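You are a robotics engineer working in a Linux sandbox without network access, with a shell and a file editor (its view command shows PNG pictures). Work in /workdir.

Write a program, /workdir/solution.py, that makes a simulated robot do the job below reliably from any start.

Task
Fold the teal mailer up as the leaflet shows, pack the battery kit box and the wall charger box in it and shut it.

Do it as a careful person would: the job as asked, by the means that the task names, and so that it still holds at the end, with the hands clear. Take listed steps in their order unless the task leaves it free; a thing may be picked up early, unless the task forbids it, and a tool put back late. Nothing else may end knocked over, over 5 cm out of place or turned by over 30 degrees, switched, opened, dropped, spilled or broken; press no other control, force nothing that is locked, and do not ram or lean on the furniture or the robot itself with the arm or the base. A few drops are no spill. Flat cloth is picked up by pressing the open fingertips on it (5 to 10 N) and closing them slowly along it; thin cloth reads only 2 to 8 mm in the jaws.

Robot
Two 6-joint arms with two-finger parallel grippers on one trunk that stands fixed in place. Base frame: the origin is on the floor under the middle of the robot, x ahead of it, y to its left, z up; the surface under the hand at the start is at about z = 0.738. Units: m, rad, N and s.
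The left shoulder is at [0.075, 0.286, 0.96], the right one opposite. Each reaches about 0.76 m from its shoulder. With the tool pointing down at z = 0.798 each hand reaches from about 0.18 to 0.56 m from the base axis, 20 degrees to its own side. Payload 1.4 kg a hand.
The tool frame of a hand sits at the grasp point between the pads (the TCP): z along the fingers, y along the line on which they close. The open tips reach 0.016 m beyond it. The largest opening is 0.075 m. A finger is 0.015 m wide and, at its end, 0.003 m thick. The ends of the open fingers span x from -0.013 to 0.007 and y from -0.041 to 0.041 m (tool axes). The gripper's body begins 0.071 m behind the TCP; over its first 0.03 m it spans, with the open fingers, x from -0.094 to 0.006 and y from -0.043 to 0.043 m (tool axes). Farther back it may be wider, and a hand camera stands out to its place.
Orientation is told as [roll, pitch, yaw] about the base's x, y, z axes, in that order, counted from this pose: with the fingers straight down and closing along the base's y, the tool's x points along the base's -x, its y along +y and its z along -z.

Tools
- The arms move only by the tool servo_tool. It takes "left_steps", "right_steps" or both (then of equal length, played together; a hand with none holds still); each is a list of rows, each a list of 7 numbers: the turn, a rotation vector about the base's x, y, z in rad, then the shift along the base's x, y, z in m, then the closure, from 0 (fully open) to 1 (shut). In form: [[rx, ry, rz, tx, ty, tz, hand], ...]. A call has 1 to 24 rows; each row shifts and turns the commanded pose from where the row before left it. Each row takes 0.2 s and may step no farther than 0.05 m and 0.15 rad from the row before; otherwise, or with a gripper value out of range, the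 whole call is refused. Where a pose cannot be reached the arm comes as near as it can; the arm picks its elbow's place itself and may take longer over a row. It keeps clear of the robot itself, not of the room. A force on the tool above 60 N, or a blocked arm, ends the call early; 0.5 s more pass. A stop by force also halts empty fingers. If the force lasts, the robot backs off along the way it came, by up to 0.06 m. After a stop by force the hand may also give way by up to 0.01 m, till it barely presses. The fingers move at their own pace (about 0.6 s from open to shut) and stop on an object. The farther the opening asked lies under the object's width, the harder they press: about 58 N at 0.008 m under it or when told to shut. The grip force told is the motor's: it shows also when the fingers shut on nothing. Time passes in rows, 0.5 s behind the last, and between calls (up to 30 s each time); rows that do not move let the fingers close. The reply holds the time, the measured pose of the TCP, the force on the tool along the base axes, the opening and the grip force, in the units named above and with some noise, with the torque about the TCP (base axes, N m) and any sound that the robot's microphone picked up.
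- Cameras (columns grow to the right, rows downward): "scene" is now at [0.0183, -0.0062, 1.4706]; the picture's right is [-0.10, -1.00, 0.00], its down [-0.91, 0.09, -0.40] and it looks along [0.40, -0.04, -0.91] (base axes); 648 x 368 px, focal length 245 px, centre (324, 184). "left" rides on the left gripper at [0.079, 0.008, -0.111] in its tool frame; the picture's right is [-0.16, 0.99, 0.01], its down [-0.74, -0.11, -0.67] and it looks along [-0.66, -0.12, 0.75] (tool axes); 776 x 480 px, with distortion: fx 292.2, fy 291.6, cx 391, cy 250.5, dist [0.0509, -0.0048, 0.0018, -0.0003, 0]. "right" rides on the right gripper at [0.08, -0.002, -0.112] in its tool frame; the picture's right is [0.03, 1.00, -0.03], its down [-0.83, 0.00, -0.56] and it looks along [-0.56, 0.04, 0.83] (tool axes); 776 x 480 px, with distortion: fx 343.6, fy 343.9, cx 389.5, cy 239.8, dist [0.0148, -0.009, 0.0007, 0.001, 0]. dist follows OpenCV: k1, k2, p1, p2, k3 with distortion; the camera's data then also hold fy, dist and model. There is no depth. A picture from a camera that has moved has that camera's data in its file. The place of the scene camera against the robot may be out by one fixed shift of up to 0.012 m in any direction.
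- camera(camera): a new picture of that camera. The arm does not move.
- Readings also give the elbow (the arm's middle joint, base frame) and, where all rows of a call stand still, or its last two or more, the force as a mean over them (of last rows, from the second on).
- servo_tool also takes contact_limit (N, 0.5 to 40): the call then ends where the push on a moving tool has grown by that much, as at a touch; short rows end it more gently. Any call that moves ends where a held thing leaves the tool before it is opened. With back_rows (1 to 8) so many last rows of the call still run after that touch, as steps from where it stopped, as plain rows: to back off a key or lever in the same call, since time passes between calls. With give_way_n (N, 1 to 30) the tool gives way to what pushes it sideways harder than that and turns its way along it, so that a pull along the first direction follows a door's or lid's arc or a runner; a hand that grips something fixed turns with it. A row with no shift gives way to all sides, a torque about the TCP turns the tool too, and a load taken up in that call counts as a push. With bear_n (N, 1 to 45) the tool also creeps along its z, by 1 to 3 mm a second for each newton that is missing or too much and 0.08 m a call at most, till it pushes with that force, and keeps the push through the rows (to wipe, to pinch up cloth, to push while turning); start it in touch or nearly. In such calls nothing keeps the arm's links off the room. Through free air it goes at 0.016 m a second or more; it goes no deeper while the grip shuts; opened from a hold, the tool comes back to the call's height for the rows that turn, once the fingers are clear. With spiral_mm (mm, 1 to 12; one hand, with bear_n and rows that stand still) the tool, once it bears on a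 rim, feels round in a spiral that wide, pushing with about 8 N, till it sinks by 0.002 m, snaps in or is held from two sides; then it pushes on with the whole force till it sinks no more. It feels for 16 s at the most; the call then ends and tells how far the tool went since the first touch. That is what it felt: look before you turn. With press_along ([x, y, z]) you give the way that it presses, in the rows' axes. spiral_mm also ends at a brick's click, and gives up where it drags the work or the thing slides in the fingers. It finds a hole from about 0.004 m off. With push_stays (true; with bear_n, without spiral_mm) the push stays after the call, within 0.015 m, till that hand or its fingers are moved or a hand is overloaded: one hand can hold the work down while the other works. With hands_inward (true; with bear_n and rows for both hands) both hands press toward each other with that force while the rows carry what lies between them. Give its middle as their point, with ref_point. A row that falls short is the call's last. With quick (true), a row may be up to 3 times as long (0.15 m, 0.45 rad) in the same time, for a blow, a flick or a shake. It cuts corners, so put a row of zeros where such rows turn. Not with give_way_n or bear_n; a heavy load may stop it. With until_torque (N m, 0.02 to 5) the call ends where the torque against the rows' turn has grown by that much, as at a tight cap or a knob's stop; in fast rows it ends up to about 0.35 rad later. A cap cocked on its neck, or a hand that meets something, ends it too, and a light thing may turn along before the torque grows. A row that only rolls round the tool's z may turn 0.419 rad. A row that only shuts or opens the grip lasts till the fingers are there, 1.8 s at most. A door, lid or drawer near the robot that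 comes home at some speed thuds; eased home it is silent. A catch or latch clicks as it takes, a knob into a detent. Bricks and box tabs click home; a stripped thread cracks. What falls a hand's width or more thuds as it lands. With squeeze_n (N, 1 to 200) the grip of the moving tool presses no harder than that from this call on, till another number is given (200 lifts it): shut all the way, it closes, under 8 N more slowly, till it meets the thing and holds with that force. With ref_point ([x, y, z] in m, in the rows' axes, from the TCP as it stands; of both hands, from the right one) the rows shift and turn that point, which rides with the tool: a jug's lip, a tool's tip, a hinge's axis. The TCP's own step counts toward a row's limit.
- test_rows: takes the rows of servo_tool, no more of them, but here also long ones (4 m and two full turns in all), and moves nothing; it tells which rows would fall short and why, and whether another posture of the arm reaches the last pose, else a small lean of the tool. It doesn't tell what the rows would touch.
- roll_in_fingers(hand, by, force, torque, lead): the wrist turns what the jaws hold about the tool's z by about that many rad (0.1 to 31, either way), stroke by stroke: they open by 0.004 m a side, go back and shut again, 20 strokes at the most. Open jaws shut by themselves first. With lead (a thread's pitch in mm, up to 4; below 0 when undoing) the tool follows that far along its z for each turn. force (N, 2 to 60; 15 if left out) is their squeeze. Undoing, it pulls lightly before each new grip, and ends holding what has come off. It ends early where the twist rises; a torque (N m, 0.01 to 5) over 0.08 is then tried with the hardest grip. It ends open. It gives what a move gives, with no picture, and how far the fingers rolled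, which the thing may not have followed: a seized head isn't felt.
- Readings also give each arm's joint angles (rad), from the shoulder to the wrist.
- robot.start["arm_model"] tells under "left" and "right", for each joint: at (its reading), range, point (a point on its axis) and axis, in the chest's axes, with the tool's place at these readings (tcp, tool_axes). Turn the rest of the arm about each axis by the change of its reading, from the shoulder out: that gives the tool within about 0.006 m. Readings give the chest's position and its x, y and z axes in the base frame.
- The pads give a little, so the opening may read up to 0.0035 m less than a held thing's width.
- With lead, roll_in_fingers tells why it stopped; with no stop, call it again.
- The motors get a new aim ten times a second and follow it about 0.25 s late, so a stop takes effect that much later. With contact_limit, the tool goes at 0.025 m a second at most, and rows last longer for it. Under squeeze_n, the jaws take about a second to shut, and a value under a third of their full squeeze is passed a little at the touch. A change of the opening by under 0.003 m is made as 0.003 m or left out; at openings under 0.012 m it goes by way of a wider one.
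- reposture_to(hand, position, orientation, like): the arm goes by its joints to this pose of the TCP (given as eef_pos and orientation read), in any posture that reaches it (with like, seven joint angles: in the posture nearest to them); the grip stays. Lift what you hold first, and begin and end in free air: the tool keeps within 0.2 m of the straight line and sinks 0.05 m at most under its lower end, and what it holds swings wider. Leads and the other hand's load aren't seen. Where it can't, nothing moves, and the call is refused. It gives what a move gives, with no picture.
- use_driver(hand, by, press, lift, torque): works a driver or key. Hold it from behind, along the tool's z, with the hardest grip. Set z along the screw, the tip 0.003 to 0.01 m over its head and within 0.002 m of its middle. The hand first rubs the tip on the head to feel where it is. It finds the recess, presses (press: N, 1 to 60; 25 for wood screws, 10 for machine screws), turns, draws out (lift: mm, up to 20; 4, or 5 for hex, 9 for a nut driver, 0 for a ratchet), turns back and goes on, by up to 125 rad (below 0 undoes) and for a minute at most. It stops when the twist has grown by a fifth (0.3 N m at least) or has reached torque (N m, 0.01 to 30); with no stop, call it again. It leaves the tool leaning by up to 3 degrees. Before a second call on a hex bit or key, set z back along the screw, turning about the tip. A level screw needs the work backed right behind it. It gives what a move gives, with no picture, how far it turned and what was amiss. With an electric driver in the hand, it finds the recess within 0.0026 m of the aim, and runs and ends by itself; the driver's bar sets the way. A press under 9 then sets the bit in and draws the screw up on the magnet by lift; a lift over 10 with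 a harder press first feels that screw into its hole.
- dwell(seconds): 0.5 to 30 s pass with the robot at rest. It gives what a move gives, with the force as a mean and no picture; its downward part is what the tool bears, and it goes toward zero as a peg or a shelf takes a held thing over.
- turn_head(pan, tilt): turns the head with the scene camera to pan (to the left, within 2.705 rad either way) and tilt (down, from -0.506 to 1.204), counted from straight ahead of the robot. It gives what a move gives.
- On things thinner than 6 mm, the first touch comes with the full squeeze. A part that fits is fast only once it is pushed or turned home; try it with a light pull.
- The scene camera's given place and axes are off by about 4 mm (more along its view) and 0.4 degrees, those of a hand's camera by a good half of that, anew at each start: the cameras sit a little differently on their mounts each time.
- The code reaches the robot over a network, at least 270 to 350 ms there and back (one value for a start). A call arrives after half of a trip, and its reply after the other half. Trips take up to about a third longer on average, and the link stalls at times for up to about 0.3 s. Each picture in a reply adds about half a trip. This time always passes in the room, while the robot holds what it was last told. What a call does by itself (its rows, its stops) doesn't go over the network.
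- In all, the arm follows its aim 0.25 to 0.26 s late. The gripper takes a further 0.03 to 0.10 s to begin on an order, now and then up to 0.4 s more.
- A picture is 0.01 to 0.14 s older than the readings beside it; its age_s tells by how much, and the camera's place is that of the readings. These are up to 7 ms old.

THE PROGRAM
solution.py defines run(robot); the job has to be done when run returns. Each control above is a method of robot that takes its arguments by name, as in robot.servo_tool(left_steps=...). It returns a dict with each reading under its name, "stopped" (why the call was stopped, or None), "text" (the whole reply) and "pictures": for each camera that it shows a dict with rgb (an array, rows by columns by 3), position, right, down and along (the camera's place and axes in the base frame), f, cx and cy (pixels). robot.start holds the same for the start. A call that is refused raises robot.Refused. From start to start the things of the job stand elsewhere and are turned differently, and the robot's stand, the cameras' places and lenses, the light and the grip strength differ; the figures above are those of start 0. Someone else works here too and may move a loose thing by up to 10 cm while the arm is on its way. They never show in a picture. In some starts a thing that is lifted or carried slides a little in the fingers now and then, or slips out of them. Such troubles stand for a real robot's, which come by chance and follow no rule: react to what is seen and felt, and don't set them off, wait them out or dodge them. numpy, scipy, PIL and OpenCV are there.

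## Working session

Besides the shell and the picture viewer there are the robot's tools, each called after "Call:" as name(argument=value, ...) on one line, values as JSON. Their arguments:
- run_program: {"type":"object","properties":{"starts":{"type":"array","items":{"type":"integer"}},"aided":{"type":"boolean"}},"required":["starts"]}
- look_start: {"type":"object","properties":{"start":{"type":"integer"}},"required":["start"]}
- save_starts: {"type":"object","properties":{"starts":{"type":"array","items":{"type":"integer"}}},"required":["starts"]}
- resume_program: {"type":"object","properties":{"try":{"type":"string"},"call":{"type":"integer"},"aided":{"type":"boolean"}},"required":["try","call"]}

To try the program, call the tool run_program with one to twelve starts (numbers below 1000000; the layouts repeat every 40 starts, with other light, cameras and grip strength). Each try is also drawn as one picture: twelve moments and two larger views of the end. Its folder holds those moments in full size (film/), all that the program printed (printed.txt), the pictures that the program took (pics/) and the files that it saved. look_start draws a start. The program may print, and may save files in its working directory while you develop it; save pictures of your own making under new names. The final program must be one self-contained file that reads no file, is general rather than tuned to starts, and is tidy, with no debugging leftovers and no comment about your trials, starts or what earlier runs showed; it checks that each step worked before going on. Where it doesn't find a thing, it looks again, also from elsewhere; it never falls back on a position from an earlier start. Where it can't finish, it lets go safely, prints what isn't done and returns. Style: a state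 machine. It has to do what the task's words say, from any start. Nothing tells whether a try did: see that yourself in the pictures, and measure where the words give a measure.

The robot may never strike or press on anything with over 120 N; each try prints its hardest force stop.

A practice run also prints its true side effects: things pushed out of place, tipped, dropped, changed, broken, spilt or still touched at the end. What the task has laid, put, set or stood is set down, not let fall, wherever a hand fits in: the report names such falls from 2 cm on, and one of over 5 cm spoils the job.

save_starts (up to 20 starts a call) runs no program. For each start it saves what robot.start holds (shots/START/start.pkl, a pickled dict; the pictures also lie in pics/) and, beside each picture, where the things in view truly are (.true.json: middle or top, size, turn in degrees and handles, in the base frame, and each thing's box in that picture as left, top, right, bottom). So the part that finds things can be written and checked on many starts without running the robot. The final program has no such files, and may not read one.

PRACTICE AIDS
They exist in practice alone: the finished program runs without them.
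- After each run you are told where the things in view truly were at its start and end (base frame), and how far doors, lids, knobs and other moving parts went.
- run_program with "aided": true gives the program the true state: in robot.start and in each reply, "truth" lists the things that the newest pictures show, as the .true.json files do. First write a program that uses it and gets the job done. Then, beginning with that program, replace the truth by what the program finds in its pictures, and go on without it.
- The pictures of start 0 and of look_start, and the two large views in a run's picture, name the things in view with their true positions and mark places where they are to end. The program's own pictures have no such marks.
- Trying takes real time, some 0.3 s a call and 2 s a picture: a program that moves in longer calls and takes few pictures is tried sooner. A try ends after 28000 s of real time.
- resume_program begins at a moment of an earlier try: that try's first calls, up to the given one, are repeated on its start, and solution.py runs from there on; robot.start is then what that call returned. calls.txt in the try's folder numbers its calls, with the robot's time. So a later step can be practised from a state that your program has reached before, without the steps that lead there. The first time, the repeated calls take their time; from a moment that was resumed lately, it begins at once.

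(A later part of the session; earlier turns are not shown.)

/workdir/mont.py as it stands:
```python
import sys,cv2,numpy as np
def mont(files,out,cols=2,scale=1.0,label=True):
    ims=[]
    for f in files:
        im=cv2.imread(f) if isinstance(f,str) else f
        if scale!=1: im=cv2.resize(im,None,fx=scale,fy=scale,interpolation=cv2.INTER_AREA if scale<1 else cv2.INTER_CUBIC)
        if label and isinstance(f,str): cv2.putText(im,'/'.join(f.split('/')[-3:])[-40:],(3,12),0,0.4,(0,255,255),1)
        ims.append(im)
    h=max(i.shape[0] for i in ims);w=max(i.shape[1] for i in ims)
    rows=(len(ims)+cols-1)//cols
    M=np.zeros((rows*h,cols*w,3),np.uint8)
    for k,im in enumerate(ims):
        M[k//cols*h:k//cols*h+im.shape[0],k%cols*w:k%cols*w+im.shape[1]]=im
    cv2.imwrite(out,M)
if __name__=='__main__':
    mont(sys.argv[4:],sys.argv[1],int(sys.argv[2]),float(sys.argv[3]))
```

View /workdir/tmp/m.png

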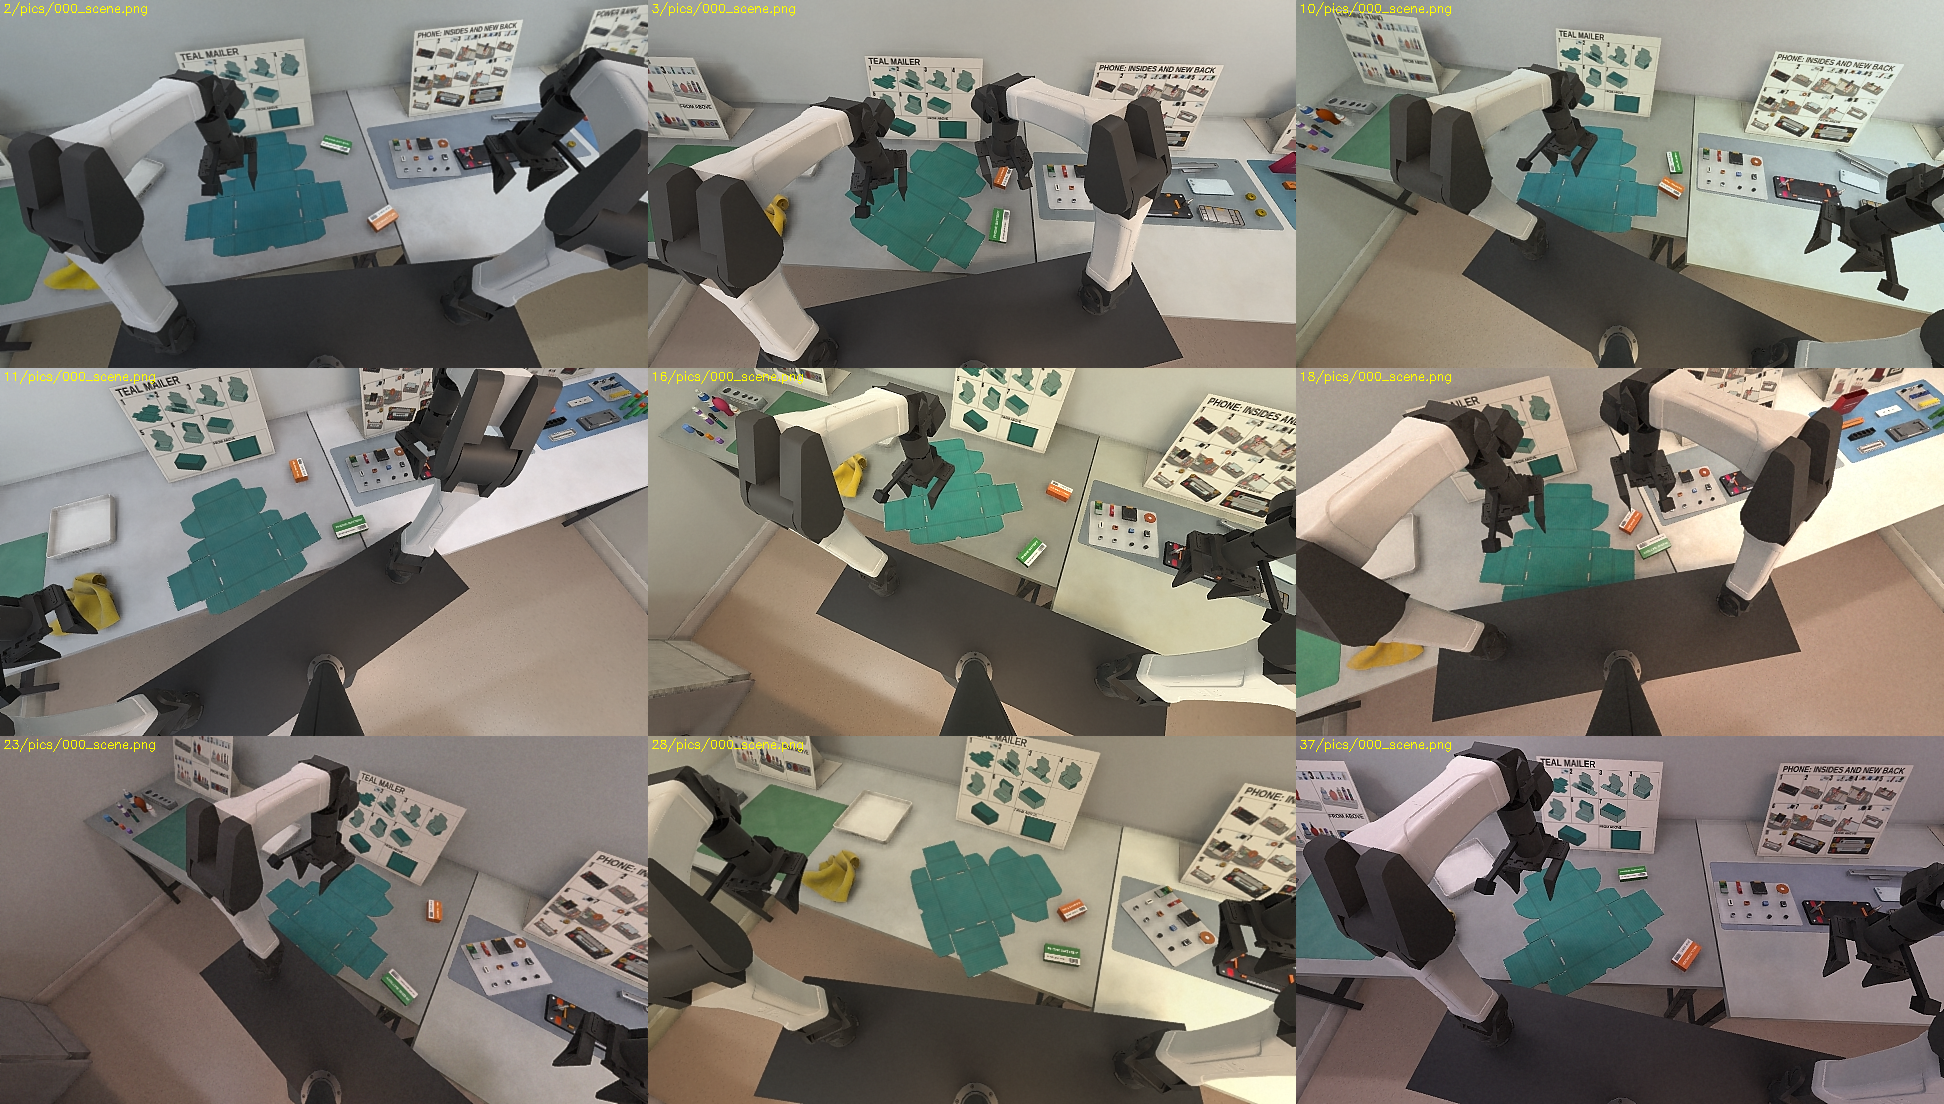

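```bash
cd /workdir; cat > solution.py <<'E'
import numpy as np, json
from scipy.spatial.transform import Rotation as Rot
R0=np.diag([-1.,1.,-1.])
def rot_of(o): return Rot.from_euler('xyz',o).as_matrix()@R0
def run(robot):
    st={'r':robot.start}
    print(robot.start.keys())
    print(robot.start.get('truth'))
    cmd={h:(np.array(robot.start[h+'_eef_pos']),rot_of(robot.start[h+'_orientation'])) for h in('left','right')}
    def go(**tg):
        n=1
        for h,(p,o,g) in tg.items():
            p0,Ra=cmd[h]
            n=max(n,int(np.ceil(np.linalg.norm(p-p0)/0.04)),int(np.ceil(Rot.from_matrix(rot_of(o)@Ra.T).magnitude()/0.14)))
        a={}
        for h,(p,o,g) in tg.items():
            p0,Ra=cmd[h]
            a[h+'_steps']=[[*(Rot.from_matrix(rot_of(o)@Ra.T).as_rotvec()/n),*((p-p0)/n),g]]*n
            cmd[h]=(np.array(p),rot_of(o))
        r=robot.servo_tool(**a)
        print('CMD',tg); print(r['text']); print(r.keys(), r['pictures'].keys())
        return r
    go(left=([0.3,0.45,1.05],[0,0,0],0),right=([0.3,-0.4,1.05],[0,0,0],0))
    r=robot.camera(camera='scene'); print(r['text'], r.keys())
    r=robot.turn_head(pan=0.2,tilt=0.8); print(r['text'], r['pictures'].keys())
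    go(left=([0.55,0.18,0.98],[0,-0.6,0.1],0))
    robot.camera(camera='left')
    go(left=([0.66,0.19,0.98],[0,-0.75,0.1],0))
    robot.camera(camera='left')
    go(left=([0.68,0.12,0.96],[0,-0.75,0.1],0))
    robot.camera(camera='left')
    go(left=([0.68,0.28,0.96],[0,-0.75,0.1],0))
    robot.camera(camera='left')
    go(left=([0.68,0.28,0.86],[0,-0.75,0.1],0))
    robot.camera(camera='left')
    go(left=([0.68,0.15,0.86],[0,-0.75,0.1],0))
    robot.camera(camera='left')
    go(left=([0.3,0.15,0.95],[0,0.1,0],0))
    robot.camera(camera='left')
    go(left=([0.33,0.28,0.82],[0,0.3,0],0))
    robot.camera(camera='left')
    go(left=([0.35,0.08,0.95],[0,0,0],0),right=([0.35,-0.1,0.95],[0,-0.5,1.57],0))
    robot.camera(camera='right')
    go(left=([0.35,0.08,0.95],[0,0,-1.57],0))
    robot.camera(camera='right')
    go(left=([0.35,0.08,0.95],[0,0,-1.57],1))
    robot.camera(camera='right')
    robot.camera(camera='scene')
E
```

```text
(no output)
```

Call:
run_program(starts=[2], aided=true)

```text
start 2: the program ran to its end; ended at 34 s after 26 calls; force stops 0; side effects: none; picture: runs/004_start2/film.png
truly, at the start (base frame, m): teal mailer middle [0.398, 0.146, 0.751], turned -84.0 degrees; battery kit box middle [0.638, -0.102, 0.758], turned -115.0 degrees; teal mailer inside top [0.402, 0.147, 0.752], turned -84.0 degrees; wall charger box middle [0.327, -0.211, 0.763], turned 118.0 degrees; teal mailer front wall middle [0.298, 0.136, 0.751], turned to 0.0 degrees (shut 90.0, open 0.0); teal mailer left front ear middle [0.285, 0.27, 0.751], turned to -0.0 degrees (shut 90.0, open 0.0); teal mailer left outer wall middle [0.383, 0.288, 0.751], turned to 0.0 degrees (shut 90.0, open 0.0); teal mailer back wall middle [0.499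, 0.156, 0.751], turned to -0.0 degrees (shut 90.0, open 0.0); teal mailer left wall top middle [0.38, 0.326, 0.751], turned to 0.0 degrees (shut 90.0, open 0.0); teal mailer left back ear middle [0.483, 0.291, 0.751], turned to 0.0 degrees (shut 90.0, open 0.0); teal mailer right front ear middle [0.313, 0.002, 0.751], turned to -0.0 degrees (shut 90.0, open 0.0); teal mailer left inner wall middle [0.376, 0.363, 0.751], turned to 0.0 degrees (shut 90.0, open 0.0); teal mailer right outer wall middle [0.413, 0.004, 0.751], turned to 0.0 degrees (shut 90.0, open 0.0); teal mailer right wall top middle [0.417, -0.034, 0.751], turned to 0.0 degrees (shut 90.0, open 0.0); teal mailer right back ear middle [0.511, 0.022, 0.751], turned to 0.0 degrees (shut 90.0, open 0.0); teal mailer lid middle [0.598, 0.167, 0.751], turned to -0.0 degrees (shut 90.0, open 0.0)
truly, at the end (base frame, m): teal mailer middle [0.398, 0.146, 0.751], turned -84.0 degrees; battery kit box middle [0.638, -0.102, 0.758], turned -115.0 degrees; teal mailer inside top [0.402, 0.147, 0.752], turned -84.0 degrees; wall charger box middle [0.327, -0.211, 0.763], turned 118.0 degrees; teal mailer front wall middle [0.298, 0.136, 0.751], turned to 0.0 degrees (shut 90.0, open 0.0); teal mailer right front ear middle [0.313, 0.002, 0.751], turned to -0.0 degrees (shut 90.0, open 0.0); teal mailer right inner wall middle [0.42, -0.071, 0.751], turned to 0.0 degrees (shut 90.0, open 0.0); teal mailer right wall top middle [0.417, -0.034, 0.751], turned to 0.0 degrees (shut 90.0, open 0.0); teal mailer right outer wall middle [0.413, 0.004, 0.751], turned to 0.0 degrees (shut 90.0, open 0.0); teal mailer left front ear middle [0.285, 0.27, 0.751], turned to -0.0 degrees (shut 90.0, open 0.0); teal mailer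 back wall middle [0.499, 0.156, 0.751], turned to -0.0 degrees (shut 90.0, open 0.0); teal mailer left outer wall middle [0.383, 0.288, 0.751], turned to 0.0 degrees (shut 90.0, open 0.0); teal mailer right back ear middle [0.511, 0.022, 0.751], turned to 0.0 degrees (shut 90.0, open 0.0); teal mailer left wall top middle [0.38, 0.326, 0.751], turned to 0.0 degrees (shut 90.0, open 0.0); teal mailer left back ear middle [0.483, 0.291, 0.751], turned to 0.0 degrees (shut 90.0, open 0.0); teal mailer left inner wall middle [0.376, 0.363, 0.751], turned to 0.0 degrees (shut 90.0, open 0.0)
truly, parts that move: teal mailer front wall turns from 90 (shut) to 0 (open) degrees: 0 at the start, 0 to 0 on the way, 0 at the end; teal mailer left front ear turns from 90 (shut) to 0 (open) degrees: -0 at the start, -0 to -0 on the way, -0 at the end; teal mailer left outer wall turns from 90 (shut) to 0 (open) degrees: 0 at the start, 0 to 0 on the way, 0 at the end; teal mailer back wall turns from 90 (shut) to 0 (open) degrees: -0 at the start, -0 to -0 on the way, -0 at the end; teal mailer left wall top turns from 90 (shut) to 0 (open) degrees: 0 at the start, 0 to 0 on the way, 0 at the end; teal mailer left back ear turns from 90 (shut) to 0 (open) degrees: 0 at the start, 0 to 0 on the way, 0 at the end; teal mailer right front ear turns from 90 (shut) to 0 (open) degrees: -0 at the start, -0 to -0 on the way, -0 at the end; teal mailer left inner wall turns from 90 (shut) to 0 (open) degrees: 0 at the start, 0 to 0 on the way, 0 at the end
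 0.075
left_finger_force: 0.1
left_joint angles: [0.838, 0.417, 0.0, 1.492, 1.29, 1.593, -0.695]
left_elbow: [0.1451, 0.2058, 1.201]
right_eef_pos: [0.3353, -0.1229, 0.934]
right_orientation: [0.006, -0.483, 1.543]
right_force: [-2.2, -1.1, -0.9]
right_moment: [-0.08, 0.05, -0.02]
right_width: 0.075
right_finger_force: 0.0
right_joint angles: [0.468, 0.089, 0.0, 1.92, 0.895, 1.147, -1.025]
right_elbow: [0.0991, -0.2801, 1.2231]
left joints allow a turn about the tool's z of: [1.222, -2.967]
chest position: [0.0, 0.0002, 0.9602]
chest axes: [[1.0, 0.0, 0.0], [0.0, 1.0, 0.0], [0.0, 0.0, 1.0]]
head pan, tilt: [0.201, 0.801]
dict_keys(['stopped', 'text', 'time_s', 'left_eef_pos', 'left_orientation', 'left_force', 'left_moment', 'left_width', 'left_finger_force', 'left_joint angles', 'left_elbow', 'right_eef_pos', 'right_orientation', 'right_force', 'right_moment', 'right_width', 'right_finger_force', 'right_joint angles', 'right_elbow', "left joints allow a turn about the tool's z of", 'chest position', 'chest axes', 'head pan, tilt', 'truth', 'pictures']) dict_keys([])
CMD {'left': ([0.35, 0.08, 0.95], [0, 0, -1.57], 1)}
time_s: 33.0
left_eef_pos: [0.3059, 0.0765, 0.9391]
left_orientation: [-0.018, 0.056, -1.56]
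left_force: [2.2, -2.1, -0.2]
left_mean force: [2.47, -2.03, 0.17]
left_moment: [-0.05, 0.02, 0.0]
left_width: 0.0
left_finger_force: 36.0
left_joint angles: [0.838, 0.412, 0.0, 1.501, 1.285, 1.595, -0.723]
left_elbow: [0.1439, 0.207, 1.2021]
right_eef_pos: [0.3353, -0.1229, 0.934]
right_orientation: [0.006, -0.483, 1.543]
right_force: [-2.4, -0.5, -1.4]
right_mean force: [-2.31, -1.4, -0.33]
right_moment: [-0.04, 0.07, -0.04]
right_width: 0.075
right_finger_force: 0.1
right_joint angles: [0.468, 0.089, 0.0, 1.92, 0.895, 1.147, -1.025]
right_elbow: [0.0991, -0.2801, 1.2231]
left joints allow a turn about the tool's z of: [1.222, -2.967]
chest position: [0.0, 0.0002, 0.9602]
chest axes: [[1.0, 0.0, 0.0], [0.0, 1.0, 0.0], [0.0, 0.0, 1.0]]
head pan, tilt: [0.201, 0.801]
dict_keys(['stopped', 'text', 'time_s', 'left_eef_pos', 'left_orientation', 'left_force', 'left_mean force', 'left_moment', 'left_width', 'left_finger_force', 'left_joint angles', 'left_elbow', 'right_eef_pos', 'right_orientation', 'right_force', 'right_mean force', 'right_moment', 'right_width', 'right_finger_force', 'right_joint angles', 'right_elbow', "left joints allow a turn about the tool's z of", 'chest position', 'chest axes', 'head pan, tilt', 'truth', 'pictures']) dict_keys([])
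```

```bash
cd /workdir; ls runs/004_start2 runs/004_start2/*/; cat runs/004_start2/calls.txt; grep -E "CMD|eef_pos|orientation" runs/004_start2/printed.txt | cut -c1-200 | grep -v dict_keys
```

```text
runs/004_start2:
calls.txt
film
film.png
pics
printed.txt
solution.py

runs/004_start2/film/:
00_0s.png
01_2s.png
02_2s.png
03_9s.png
04_15s.png
05_21s.png
06_21s.png
07_27s.png
08_33s.png
09_34s.png
10_34s.png
11_34s.png

runs/004_start2/pics/:
000_left.json
000_left.png
000_right.json
000_right.png
000_scene.json
000_scene.png
002_scene.json
002_scene.png
005_left.json
005_left.png
008_left.json
008_left.png
010_left.json
010_left.png
012_left.json
012_left.png
015_left.json
015_left.png
017_left.json
017_left.png
020_left.json
020_left.png
022_left.json
022_left.png
025_right.json
025_right.png
027_right.json
027_right.png
030_right.json
030_right.png
031_scene.json
031_scene.png
1 1.9 s servo_tool
2 2.3 s camera
3 4.0 s turn_head
4 6.9 s servo_tool
5 7.3 s camera
6 8.9 s servo_tool
7 9.3 s camera
8 10.7 s servo_tool
9 11.0 s camera
10 13.1 s servo_tool
11 13.5 s camera
12 15.1 s servo_tool
13 15.5 s camera
14 17.3 s servo_tool
15 17.7 s camera
16 20.8 s servo_tool
17 21.1 s camera
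18 23.2 s servo_tool
19 23.6 s camera
20 27.1 s servo_tool
21 27.5 s camera
22 31.0 s servo_tool
23 31.3 s camera
24 33.0 s servo_tool
25 33.4 s camera
26 33.9 s camera
CMD {'left': ([0.3, 0.45, 1.05], [0, 0, 0], 0), 'right': ([0.3, -0.4, 1.05], [0, 0, 0], 0)}
left_eef_pos: [0.3147, 0.3815, 1.0201]
left_orientation: [0.012, 0.007, 0.025]
right_eef_pos: [0.2849, -0.4201, 1.0321]
right_orientation: [-0.011, -0.002, 0.002]
left_eef_pos: [0.3119, 0.3819, 1.0206]
left_orientation: [0.007, 0.017, 0.003]
right_eef_pos: [0.2849, -0.42, 1.0321]
right_orientation: [-0.011, -0.002, 0.0]
CMD {'left': ([0.55, 0.18, 0.98], [0, -0.6, 0.1], 0)}
left_eef_pos: [0.5561, 0.1117, 0.9581]
left_orientation: [-0.004, -0.58, 0.079]
right_eef_pos: [0.2848, -0.42, 1.0321]
right_orientation: [-0.011, -0.002, 0.0]
CMD {'left': ([0.66, 0.19, 0.98], [0, -0.75, 0.1], 0)}
left_eef_pos: [0.6362, 0.1172, 0.9588]
left_orientation: [-0.021, -0.709, 0.119]
right_eef_pos: [0.2848, -0.42, 1.0321]
right_orientation: [-0.011, -0.002, 0.0]
CMD {'left': ([0.68, 0.12, 0.96], [0, -0.75, 0.1], 0)}
left_eef_pos: [0.6335, 0.1121, 0.9622]
left_orientation: [-0.021, -0.71, 0.112]
right_eef_pos: [0.2848, -0.42, 1.0321]
right_orientation: [-0.011, -0.002, 0.0]
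CMD {'left': ([0.68, 0.28, 0.96], [0, -0.75, 0.1], 0)}
left_eef_pos: [0.6336, 0.2801, 0.9365]
left_orientation: [0.021, -0.659, 0.119]
right_eef_pos: [0.2848, -0.4199, 1.0321]
right_orientation: [-0.011, -0.002, 0.0]
CMD {'left': ([0.68, 0.28, 0.86], [0, -0.75, 0.1], 0)}
left_eef_pos: [0.6316, 0.2791, 0.8666]
left_orientation: [0.007, -0.695, 0.11]
right_eef_pos: [0.2848, -0.4199, 1.0321]
right_orientation: [-0.011, -0.002, 0.0]
CMD {'left': ([0.68, 0.15, 0.86], [0, -0.75, 0.1], 0)}
left_eef_pos: [0.6374, 0.1427, 0.8659]
left_orientation: [-0.019, -0.728, 0.087]
right_eef_pos: [0.2847, -0.4199, 1.0321]
right_orientation: [-0.011, -0.002, 0.0]
CMD {'left': ([0.3, 0.15, 0.95], [0, 0.1, 0], 0)}
left_eef_pos: [0.2622, 0.1471, 0.9426]
left_orientation: [0.014, 0.129, -0.012]
right_eef_pos: [0.2847, -0.4199, 1.0321]
right_orientation: [-0.011, -0.002, 0.0]
CMD {'left': ([0.33, 0.28, 0.82], [0, 0.3, 0], 0)}
left_eef_pos: [0.279, 0.2747, 0.8184]
left_orientation: [0.002, 0.361, 0.023]
right_eef_pos: [0.2847, -0.4199, 1.0321]
right_orientation: [-0.011, -0.002, 0.0]
CMD {'left': ([0.35, 0.08, 0.95], [0, 0, 0], 0), 'right': ([0.35, -0.1, 0.95], [0, -0.5, 1.57], 0)}
left_eef_pos: [0.3041, 0.0763, 0.945]
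left_orientation: [-0.014, 0.047, -0.01]
right_eef_pos: [0.3353, -0.1236, 0.9345]
right_orientation: [0.005, -0.48, 1.536]
CMD {'left': ([0.35, 0.08, 0.95], [0, 0, -1.57], 0)}
left_eef_pos: [0.3051, 0.0759, 0.9395]
left_orientation: [-0.019, 0.059, -1.532]
right_eef_pos: [0.3353, -0.1229, 0.934]
right_orientation: [0.006, -0.483, 1.543]
CMD {'left': ([0.35, 0.08, 0.95], [0, 0, -1.57], 1)}
left_eef_pos: [0.3059, 0.0765, 0.9391]
left_orientation: [-0.018, 0.056, -1.56]
right_eef_pos: [0.3353, -0.1229, 0.934]
right_orientation: [0.006, -0.483, 1.543]
```

View /workdir/runs/004_start2/film.png

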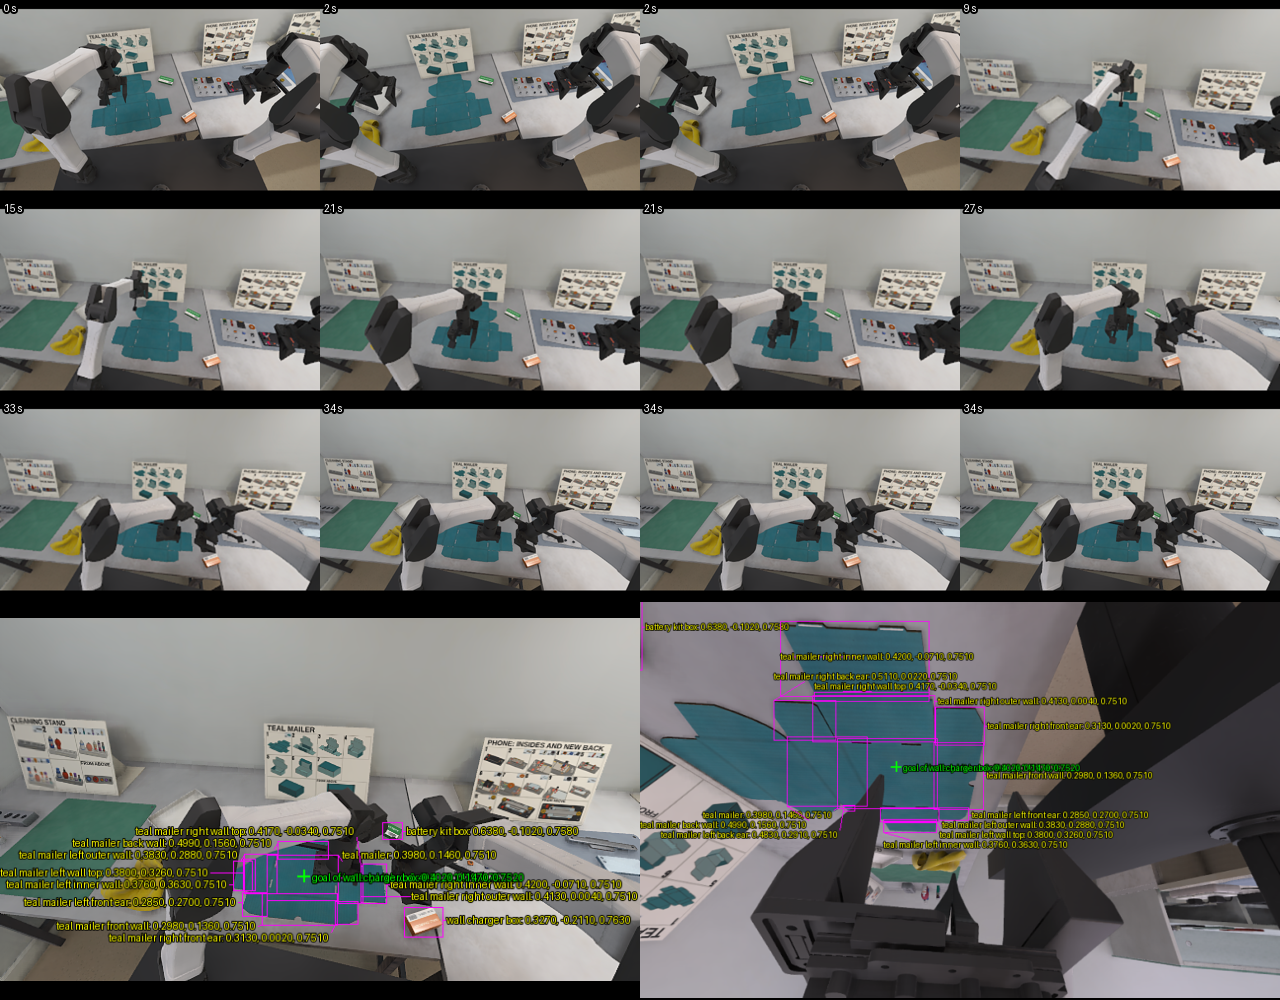

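```bash
cd /workdir; python3 - <<'E'
import cv2
from mont import mont
d='runs/004_start2/pics/'
mont([cv2.imread(d+f)[::-1,::-1].copy() for f in ['008_left.png','012_left.png','015_left.png','017_left.png']],'tmp/m.png',2,1.2)
mont([cv2.imread(d+f)[::-1,::-1].copy() for f in ['020_left.png','022_left.png','025_right.png','030_right.png']],'tmp/m2.png',2,1.0)
E
grep -vE "eef_pos|orientation|force|moment|width|joint angles|elbow|chest|head pan" runs/004_start2/printed.txt | cut -c1-250
```

```text
[{'name': 'teal mailer', 'centre': [0.398, 0.146, 0.751], 'size': [0.216, 0.133, 0.003], 'yaw': -84.0, 'tilt': 0, 'foot_top_z': [0.749, 0.752]}, {'name': 'battery kit box', 'centre': [0.638, -0.102, 0.758], 'size': [0.108, 0.054, 0.018], 'yaw': -115.
CMD {'left': ([0.3, 0.45, 1.05], [0, 0, 0], 0), 'right': ([0.3, -0.4, 1.05], [0, 0, 0], 0)}
time_s: 1.9
right hand out of reach, approached as far as the arm can: row 6 (row 6: joint 4 at its end (1 is at the shoulder); short by 0.01 m and 0.0 rad)
left joints allow a turn about the tool's z of: [1.745, -2.443]
right joints allow a turn about the tool's z of: [2.618, -1.745]
taken dict_keys(['stopped', 'text', 'taken', 'truth', 'pictures'])
time_s: 4.0
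CMD {'left': ([0.55, 0.18, 0.98], [0, -0.6, 0.1], 0)}
time_s: 6.9
left joints allow a turn about the tool's z of: [2.443, -1.571]
CMD {'left': ([0.66, 0.19, 0.98], [0, -0.75, 0.1], 0)}
time_s: 8.9
left hand out of reach, approached as far as the arm can: row 3 (row 3: the arm can't take that pose from this posture; short by 0.036 m and 0.052 rad)
left joints allow a turn about the tool's z of: [0.0, -0.175]
CMD {'left': ([0.68, 0.12, 0.96], [0, -0.75, 0.1], 0)}
time_s: 10.7
left hand out of reach, approached as far as the arm can: row 1 (row 1: the arm can't take that pose from this posture; short by 0.036 m and 0.0 rad)
left joints allow a turn about the tool's z of: [0.0, -0.175]
CMD {'left': ([0.68, 0.28, 0.96], [0, -0.75, 0.1], 0)}
time_s: 13.1
left joints allow a turn about the tool's z of: [2.094, -1.92]
CMD {'left': ([0.68, 0.28, 0.86], [0, -0.75, 0.1], 0)}
time_s: 15.1
left joints allow a turn about the tool's z of: [2.094, -1.92]
CMD {'left': ([0.68, 0.15, 0.86], [0, -0.75, 0.1], 0)}
time_s: 17.3
left joints allow a turn about the tool's z of: [2.443, -1.745]
CMD {'left': ([0.3, 0.15, 0.95], [0, 0.1, 0], 0)}
time_s: 20.8
left joints allow a turn about the tool's z of: [2.793, -1.571]
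CMD {'left': ([0.33, 0.28, 0.82], [0, 0.3, 0], 0)}
time_s: 23.2
left joints allow a turn about the tool's z of: [2.269, -2.094]
CMD {'left': ([0.35, 0.08, 0.95], [0, 0, 0], 0), 'right': ([0.35, -0.1, 0.95], [0, -0.5, 1.57], 0)}
time_s: 27.1
left joints allow a turn about the tool's z of: [2.793, -1.396]
right joints allow a turn about the tool's z of: [3.316, -0.873]
CMD {'left': ([0.35, 0.08, 0.95], [0, 0, -1.57], 0)}
time_s: 31.0
left joints allow a turn about the tool's z of: [1.222, -2.967]
CMD {'left': ([0.35, 0.08, 0.95], [0, 0, -1.57], 1)}
time_s: 33.0
left joints allow a turn about the tool's z of: [1.222, -2.967]
```

View /workdir/tmp/m.png

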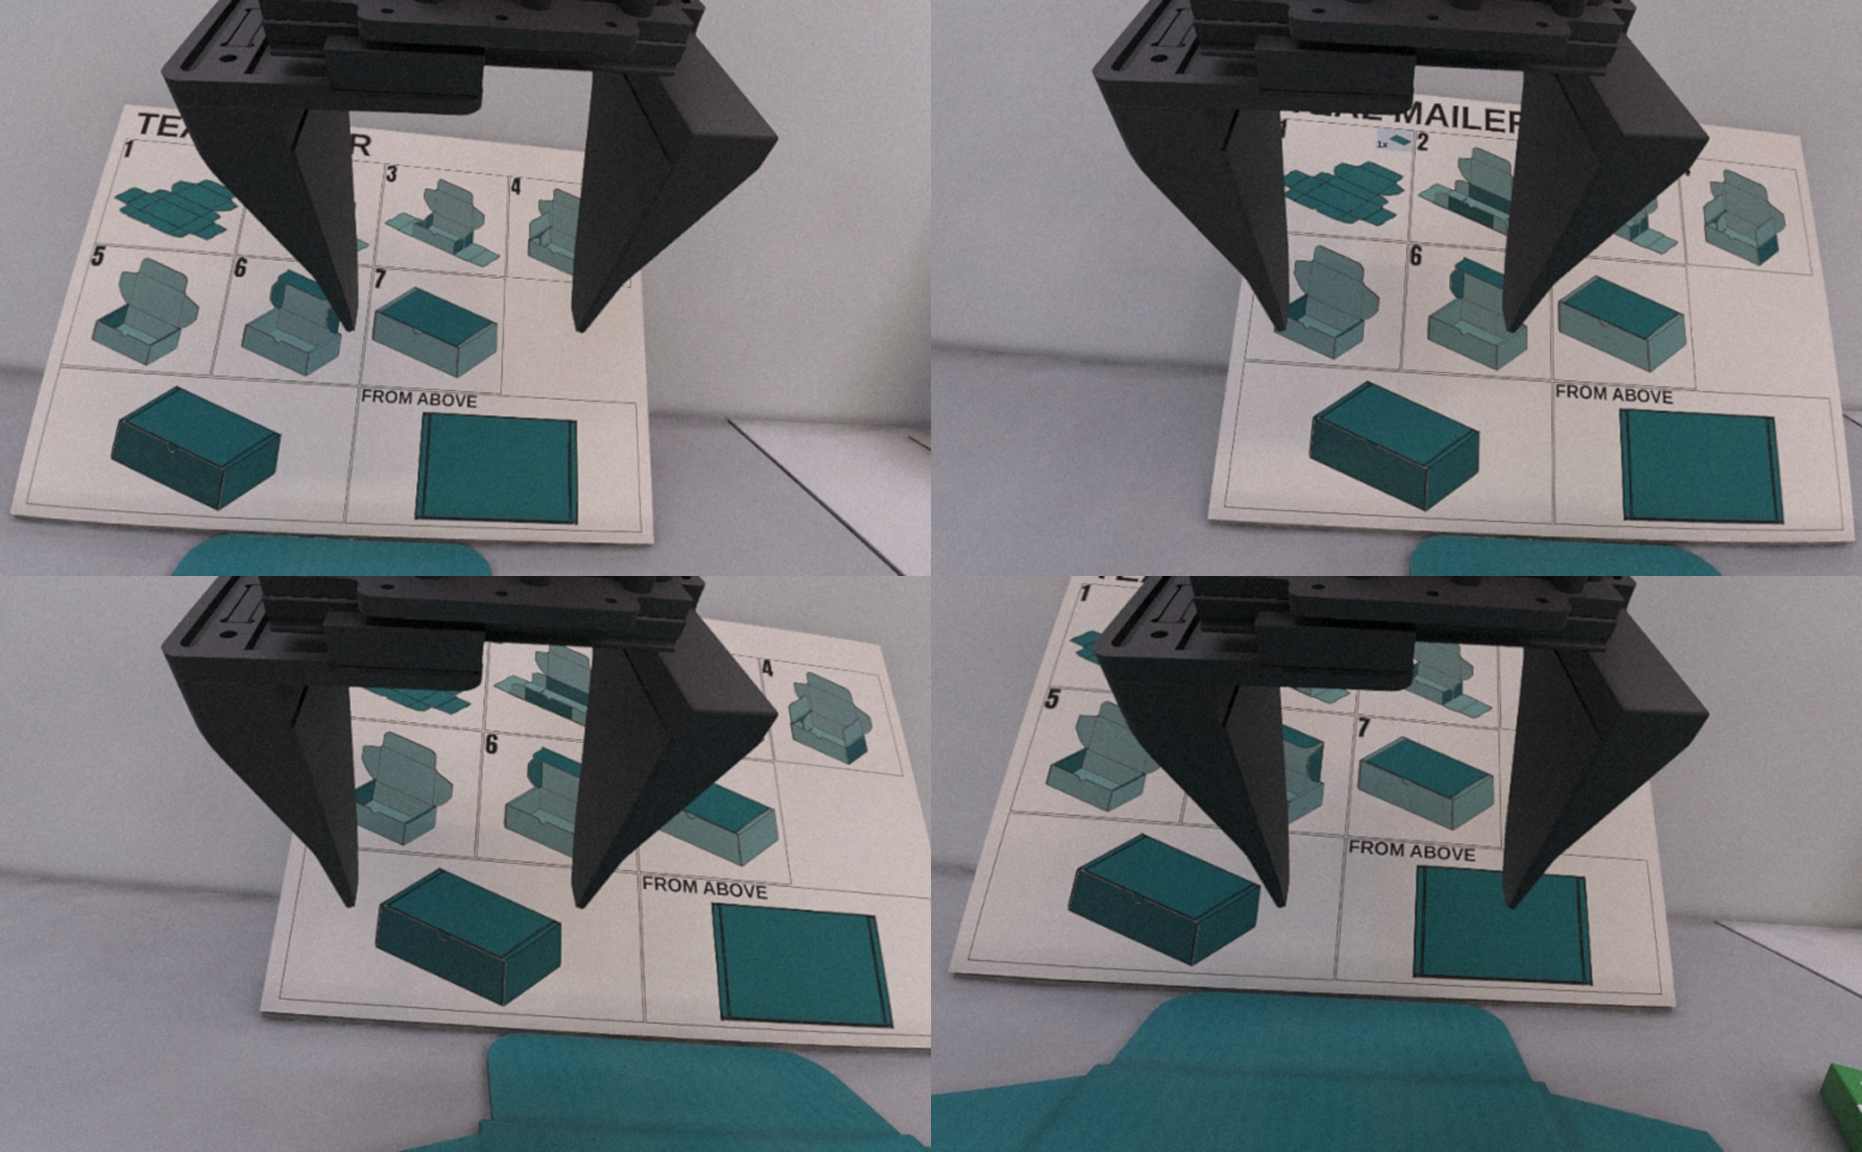

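View /workdir/tmp/m2.png

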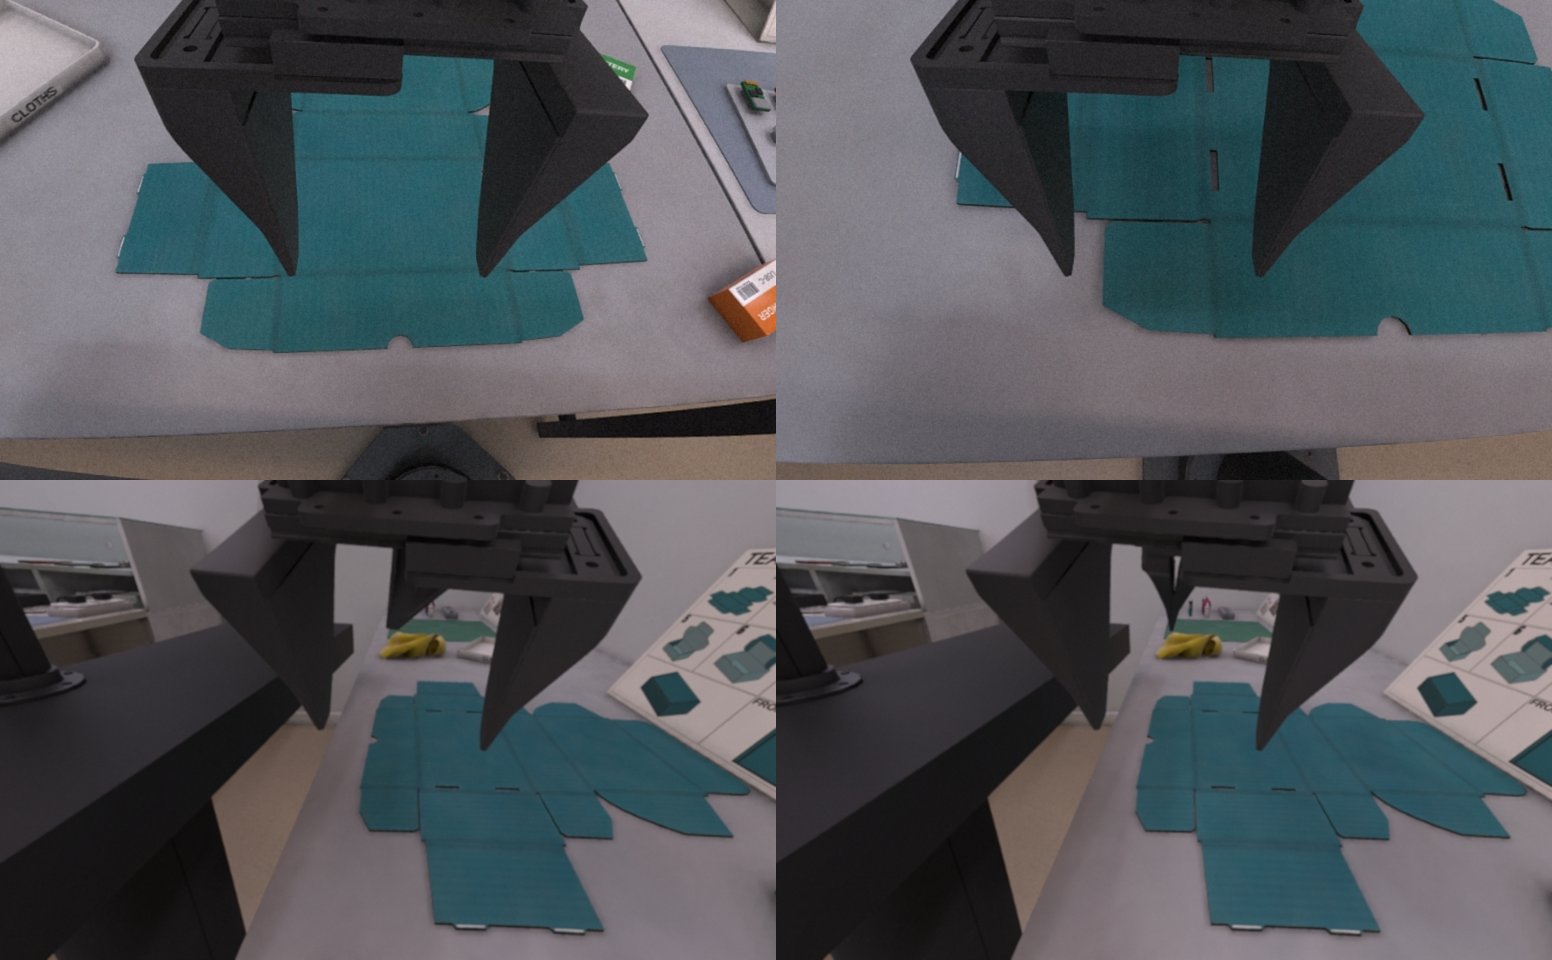

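```bash
cd /workdir; python3 - <<'E'
import pickle,numpy as np
from scipy.spatial.transform import Rotation as Rot
np.set_printoptions(precision=4,suppress=True,linewidth=150)
for h in ['left','right']:
    A=[]
    for s in range(40):
        st=pickle.load(open(f'shots/{s}/start.pkl','rb'));m=st['arm_model'][h]
        P=np.array(m['point']);X=np.array(m['axis']);t=np.array(m['tcp']);R=np.array(m['tool_axes']).T
        q0=np.array([0,0,0,np.pi/2,0,np.pi/2,0])
        for j in range(7):
            if j==2: continue
            Q=Rot.from_rotvec(X[j]/np.linalg.norm(X[j])*(q0[j]-m['at'][j])).as_matrix()
            P[j+1:]=(P[j+1:]-P[j])@Q.T+P[j];X[j+1:]=X[j+1:]@Q.T;t=Q@(t-P[j])+P[j];R=Q@R
        A.append(np.vstack([P,X,t,R, np.array(st[h+'_eef_pos'])-np.array(m['tcp']),st['chest position']]))
    print(h);print(np.hstack([np.mean(A,0),np.std(A,0)])); print(m['range'])
for s in range(6):
    st=pickle.load(open(f'shots/{s}/start.pkl','rb'))
    for h in ['left','right']:
        c=st['pictures'][h];R=Rot.from_euler('xyz',st[h+'_orientation']).as_matrix()@np.diag([-1,1,-1])
        print(s,h,R.T@(np.array(c['position'])-st[h+'_eef_pos']),R.T@c['along'],R.T@c['right'],c['f'],c['rgb'].shape)
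    c=st['pictures']['scene'];print(c['position'],c['f'],c['rgb'].shape,st['head pan, tilt'],c.keys())
E
MUJOCO_GL=osmesa python3 -c "
import mujoco
m=mujoco.MjModel.from_xml_string('<mujoco><worldbody><geom size=\"1\"/></worldbody></mujoco>');r=mujoco.Renderer(m);d=mujoco.MjData(m);r.update_scene(d);print(r.render().shape)" 2>&1 | tail -1
```

```text
left
[[ 0.06    0.3    -0.0409  0.      0.      0.    ]
 [ 0.08    0.3     0.      0.      0.      0.    ]
 [ 0.08    0.3     0.      0.      0.      0.    ]
 [ 0.08    0.3     0.264   0.      0.      0.    ]
 [ 0.325   0.3     0.324   0.      0.      0.    ]
 [ 0.399   0.3     0.3635  0.      0.      0.0001]
 [ 0.4343  0.3     0.324   0.      0.      0.0001]
 [ 0.      0.     -1.      0.      0.      0.    ]
 [ 0.      1.      0.      0.0001  0.      0.    ]
 [ 0.      0.      0.      0.      0.      0.    ]
 [ 0.      1.     -0.      0.0001  0.      0.    ]
 [ 0.      1.     -0.      0.0001  0.      0.    ]
 [ 0.     -0.      1.      0.0001  0.      0.    ]
 [-1.     -0.      0.      0.      0.0001  0.0001]
 [ 0.5653  0.3     0.28    0.      0.      0.0001]
 [-0.     -0.      1.      0.0001  0.0001  0.    ]
 [ 0.      1.      0.      0.0001  0.      0.0001]
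 [-1.      0.     -0.      0.      0.0001  0.0001]
 [-0.     -0.      0.96    0.0001  0.0001  0.0001]
 [-0.      0.      0.96    0.0001  0.0001  0.0001]]
[[-2.58309, 3.01942], [-1.53589, 2.05949], [0.0, 0.0], [0.03491, 3.05433], [-1.53589, 1.53589], [0.03491, 3.10669], [-2.05949, 2.05949]]
right
[[ 0.06   -0.3    -0.0409  0.      0.      0.    ]
 [ 0.08   -0.3    -0.      0.      0.      0.    ]
 [ 0.08   -0.3    -0.      0.      0.      0.    ]
 [ 0.08   -0.3     0.264   0.      0.      0.    ]
 [ 0.325  -0.3     0.324   0.      0.      0.    ]
 [ 0.399  -0.3     0.3635  0.0001  0.      0.0001]
 [ 0.4343 -0.3     0.324   0.      0.      0.    ]
 [ 0.      0.      1.      0.      0.      0.    ]
 [ 0.      1.      0.      0.0001  0.      0.    ]
 [ 0.      0.      0.      0.      0.      0.    ]
 [ 0.      1.      0.      0.0001  0.      0.    ]
 [ 0.      1.      0.      0.0001  0.      0.    ]
 [ 0.     -0.     -1.      0.0001  0.      0.    ]
 [ 1.     -0.      0.      0.      0.0001  0.0001]
 [ 0.5653 -0.3     0.28    0.      0.      0.0001]
 [ 0.      0.      1.      0.0001  0.0001  0.    ]
 [-0.      1.     -0.      0.0001  0.      0.0001]
 [-1.     -0.      0.      0.      0.0001  0.0001]
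 [-0.     -0.      0.96    0.0002  0.0001  0.0001]
 [-0.      0.      0.96    0.0001  0.0001  0.0001]]
[[-2.58309, 3.01942], [-1.53589, 2.05949], [0.0, 0.0], [0.03491, 3.05433], [-1.53589, 1.53589], [0.03491, 3.10669], [-2.05949, 2.05949]]
0 left [ 0.0794  0.0076 -0.1108] [-0.6558 -0.1173  0.7458] [-0.163   0.9866  0.0118] 292.2 (480, 776, 3)
0 right [ 0.0799 -0.0018 -0.1111] [-0.562   0.039   0.8263] [ 0.0258  0.9992 -0.0296] 343.6 (480, 776, 3)
[ 0.0183 -0.0062  1.4706] 245.1 (368, 648, 3) [-0.096, 1.155] dict_keys(['position', 'right', 'down', 'along', 'f', 'cx', 'cy', 'age_s', 'rgb'])
1 left [ 0.0815  0.0075 -0.1059] [-0.5462  0.0081  0.8376] [-0.043   0.9984 -0.0377] 342.7 (480, 776, 3)
1 right [ 0.083  -0.0105 -0.1083] [-0.641   0.019   0.7674] [0.0892 0.9948 0.0499] 354.6 (480, 776, 3)
[0.0199 0.0238 1.4752] 288.5 (368, 648, 3) [0.347, 1.087] dict_keys(['position', 'right', 'down', 'along', 'f', 'cx', 'cy', 'age_s', 'rgb'])
2 left [ 0.0851  0.0086 -0.1105] [-0.619  -0.0823  0.7811] [-0.0424  0.9965  0.0714] 373.8 (480, 776, 3)
2 right [ 0.0848 -0.0125 -0.1067] [-0.6381  0.0929  0.7642] [0.1483 0.9889 0.0035] 317.2 (480, 776, 3)
[ 0.0295 -0.0068  1.4806] 252.0 (368, 648, 3) [-0.089, 1.012] dict_keys(['position', 'right', 'down', 'along', 'f', 'cx', 'cy', 'age_s', 'rgb'])
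3 left [ 0.0848  0.0035 -0.109 ] [-0.5699 -0.1124  0.8139] [-0.1411  0.9892  0.0377] 312.5 (480, 776, 3)
3 right [ 0.0835 -0.0071 -0.1114] [-0.5998  0.111   0.7924] [ 0.054   0.9937 -0.0983] 391.2 (480, 776, 3)
[ 0.0302 -0.0141  1.4823] 245.5 (368, 648, 3) [-0.183, 0.991] dict_keys(['position', 'right', 'down', 'along', 'f', 'cx', 'cy', 'age_s', 'rgb'])
4 left [ 0.0849  0.0015 -0.1094] [-0.5465  0.0002  0.8375] [-0.0628  0.9972 -0.0412] 333.2 (480, 776, 3)
4 right [ 0.0802 -0.002  -0.1097] [-0.617   0.0601  0.7846] [ 0.0816  0.9966 -0.0123] 345.3 (480, 776, 3)
[ 0.0245 -0.0137  1.4768] 238.7 (368, 648, 3) [-0.192, 1.065] dict_keys(['position', 'right', 'down', 'along', 'f', 'cx', 'cy', 'age_s', 'rgb'])
5 left [ 0.0812  0.0014 -0.1074] [-0.5629 -0.0823  0.8223] [-0.1211  0.9926  0.0165] 340.2 (480, 776, 3)
5 right [ 0.0765 -0.0094 -0.106 ] [-0.6218  0.0936  0.7776] [0.1562 0.9877 0.006 ] 293.7 (480, 776, 3)
[0.0121 0.0176 1.4679] 240.8 (368, 648, 3) [0.295, 1.201] dict_keys(['position', 'right', 'down', 'along', 'f', 'cx', 'cy', 'age_s', 'rgb'])
AttributeError: 'NoneType' object has no attribute 'glGetError'
```

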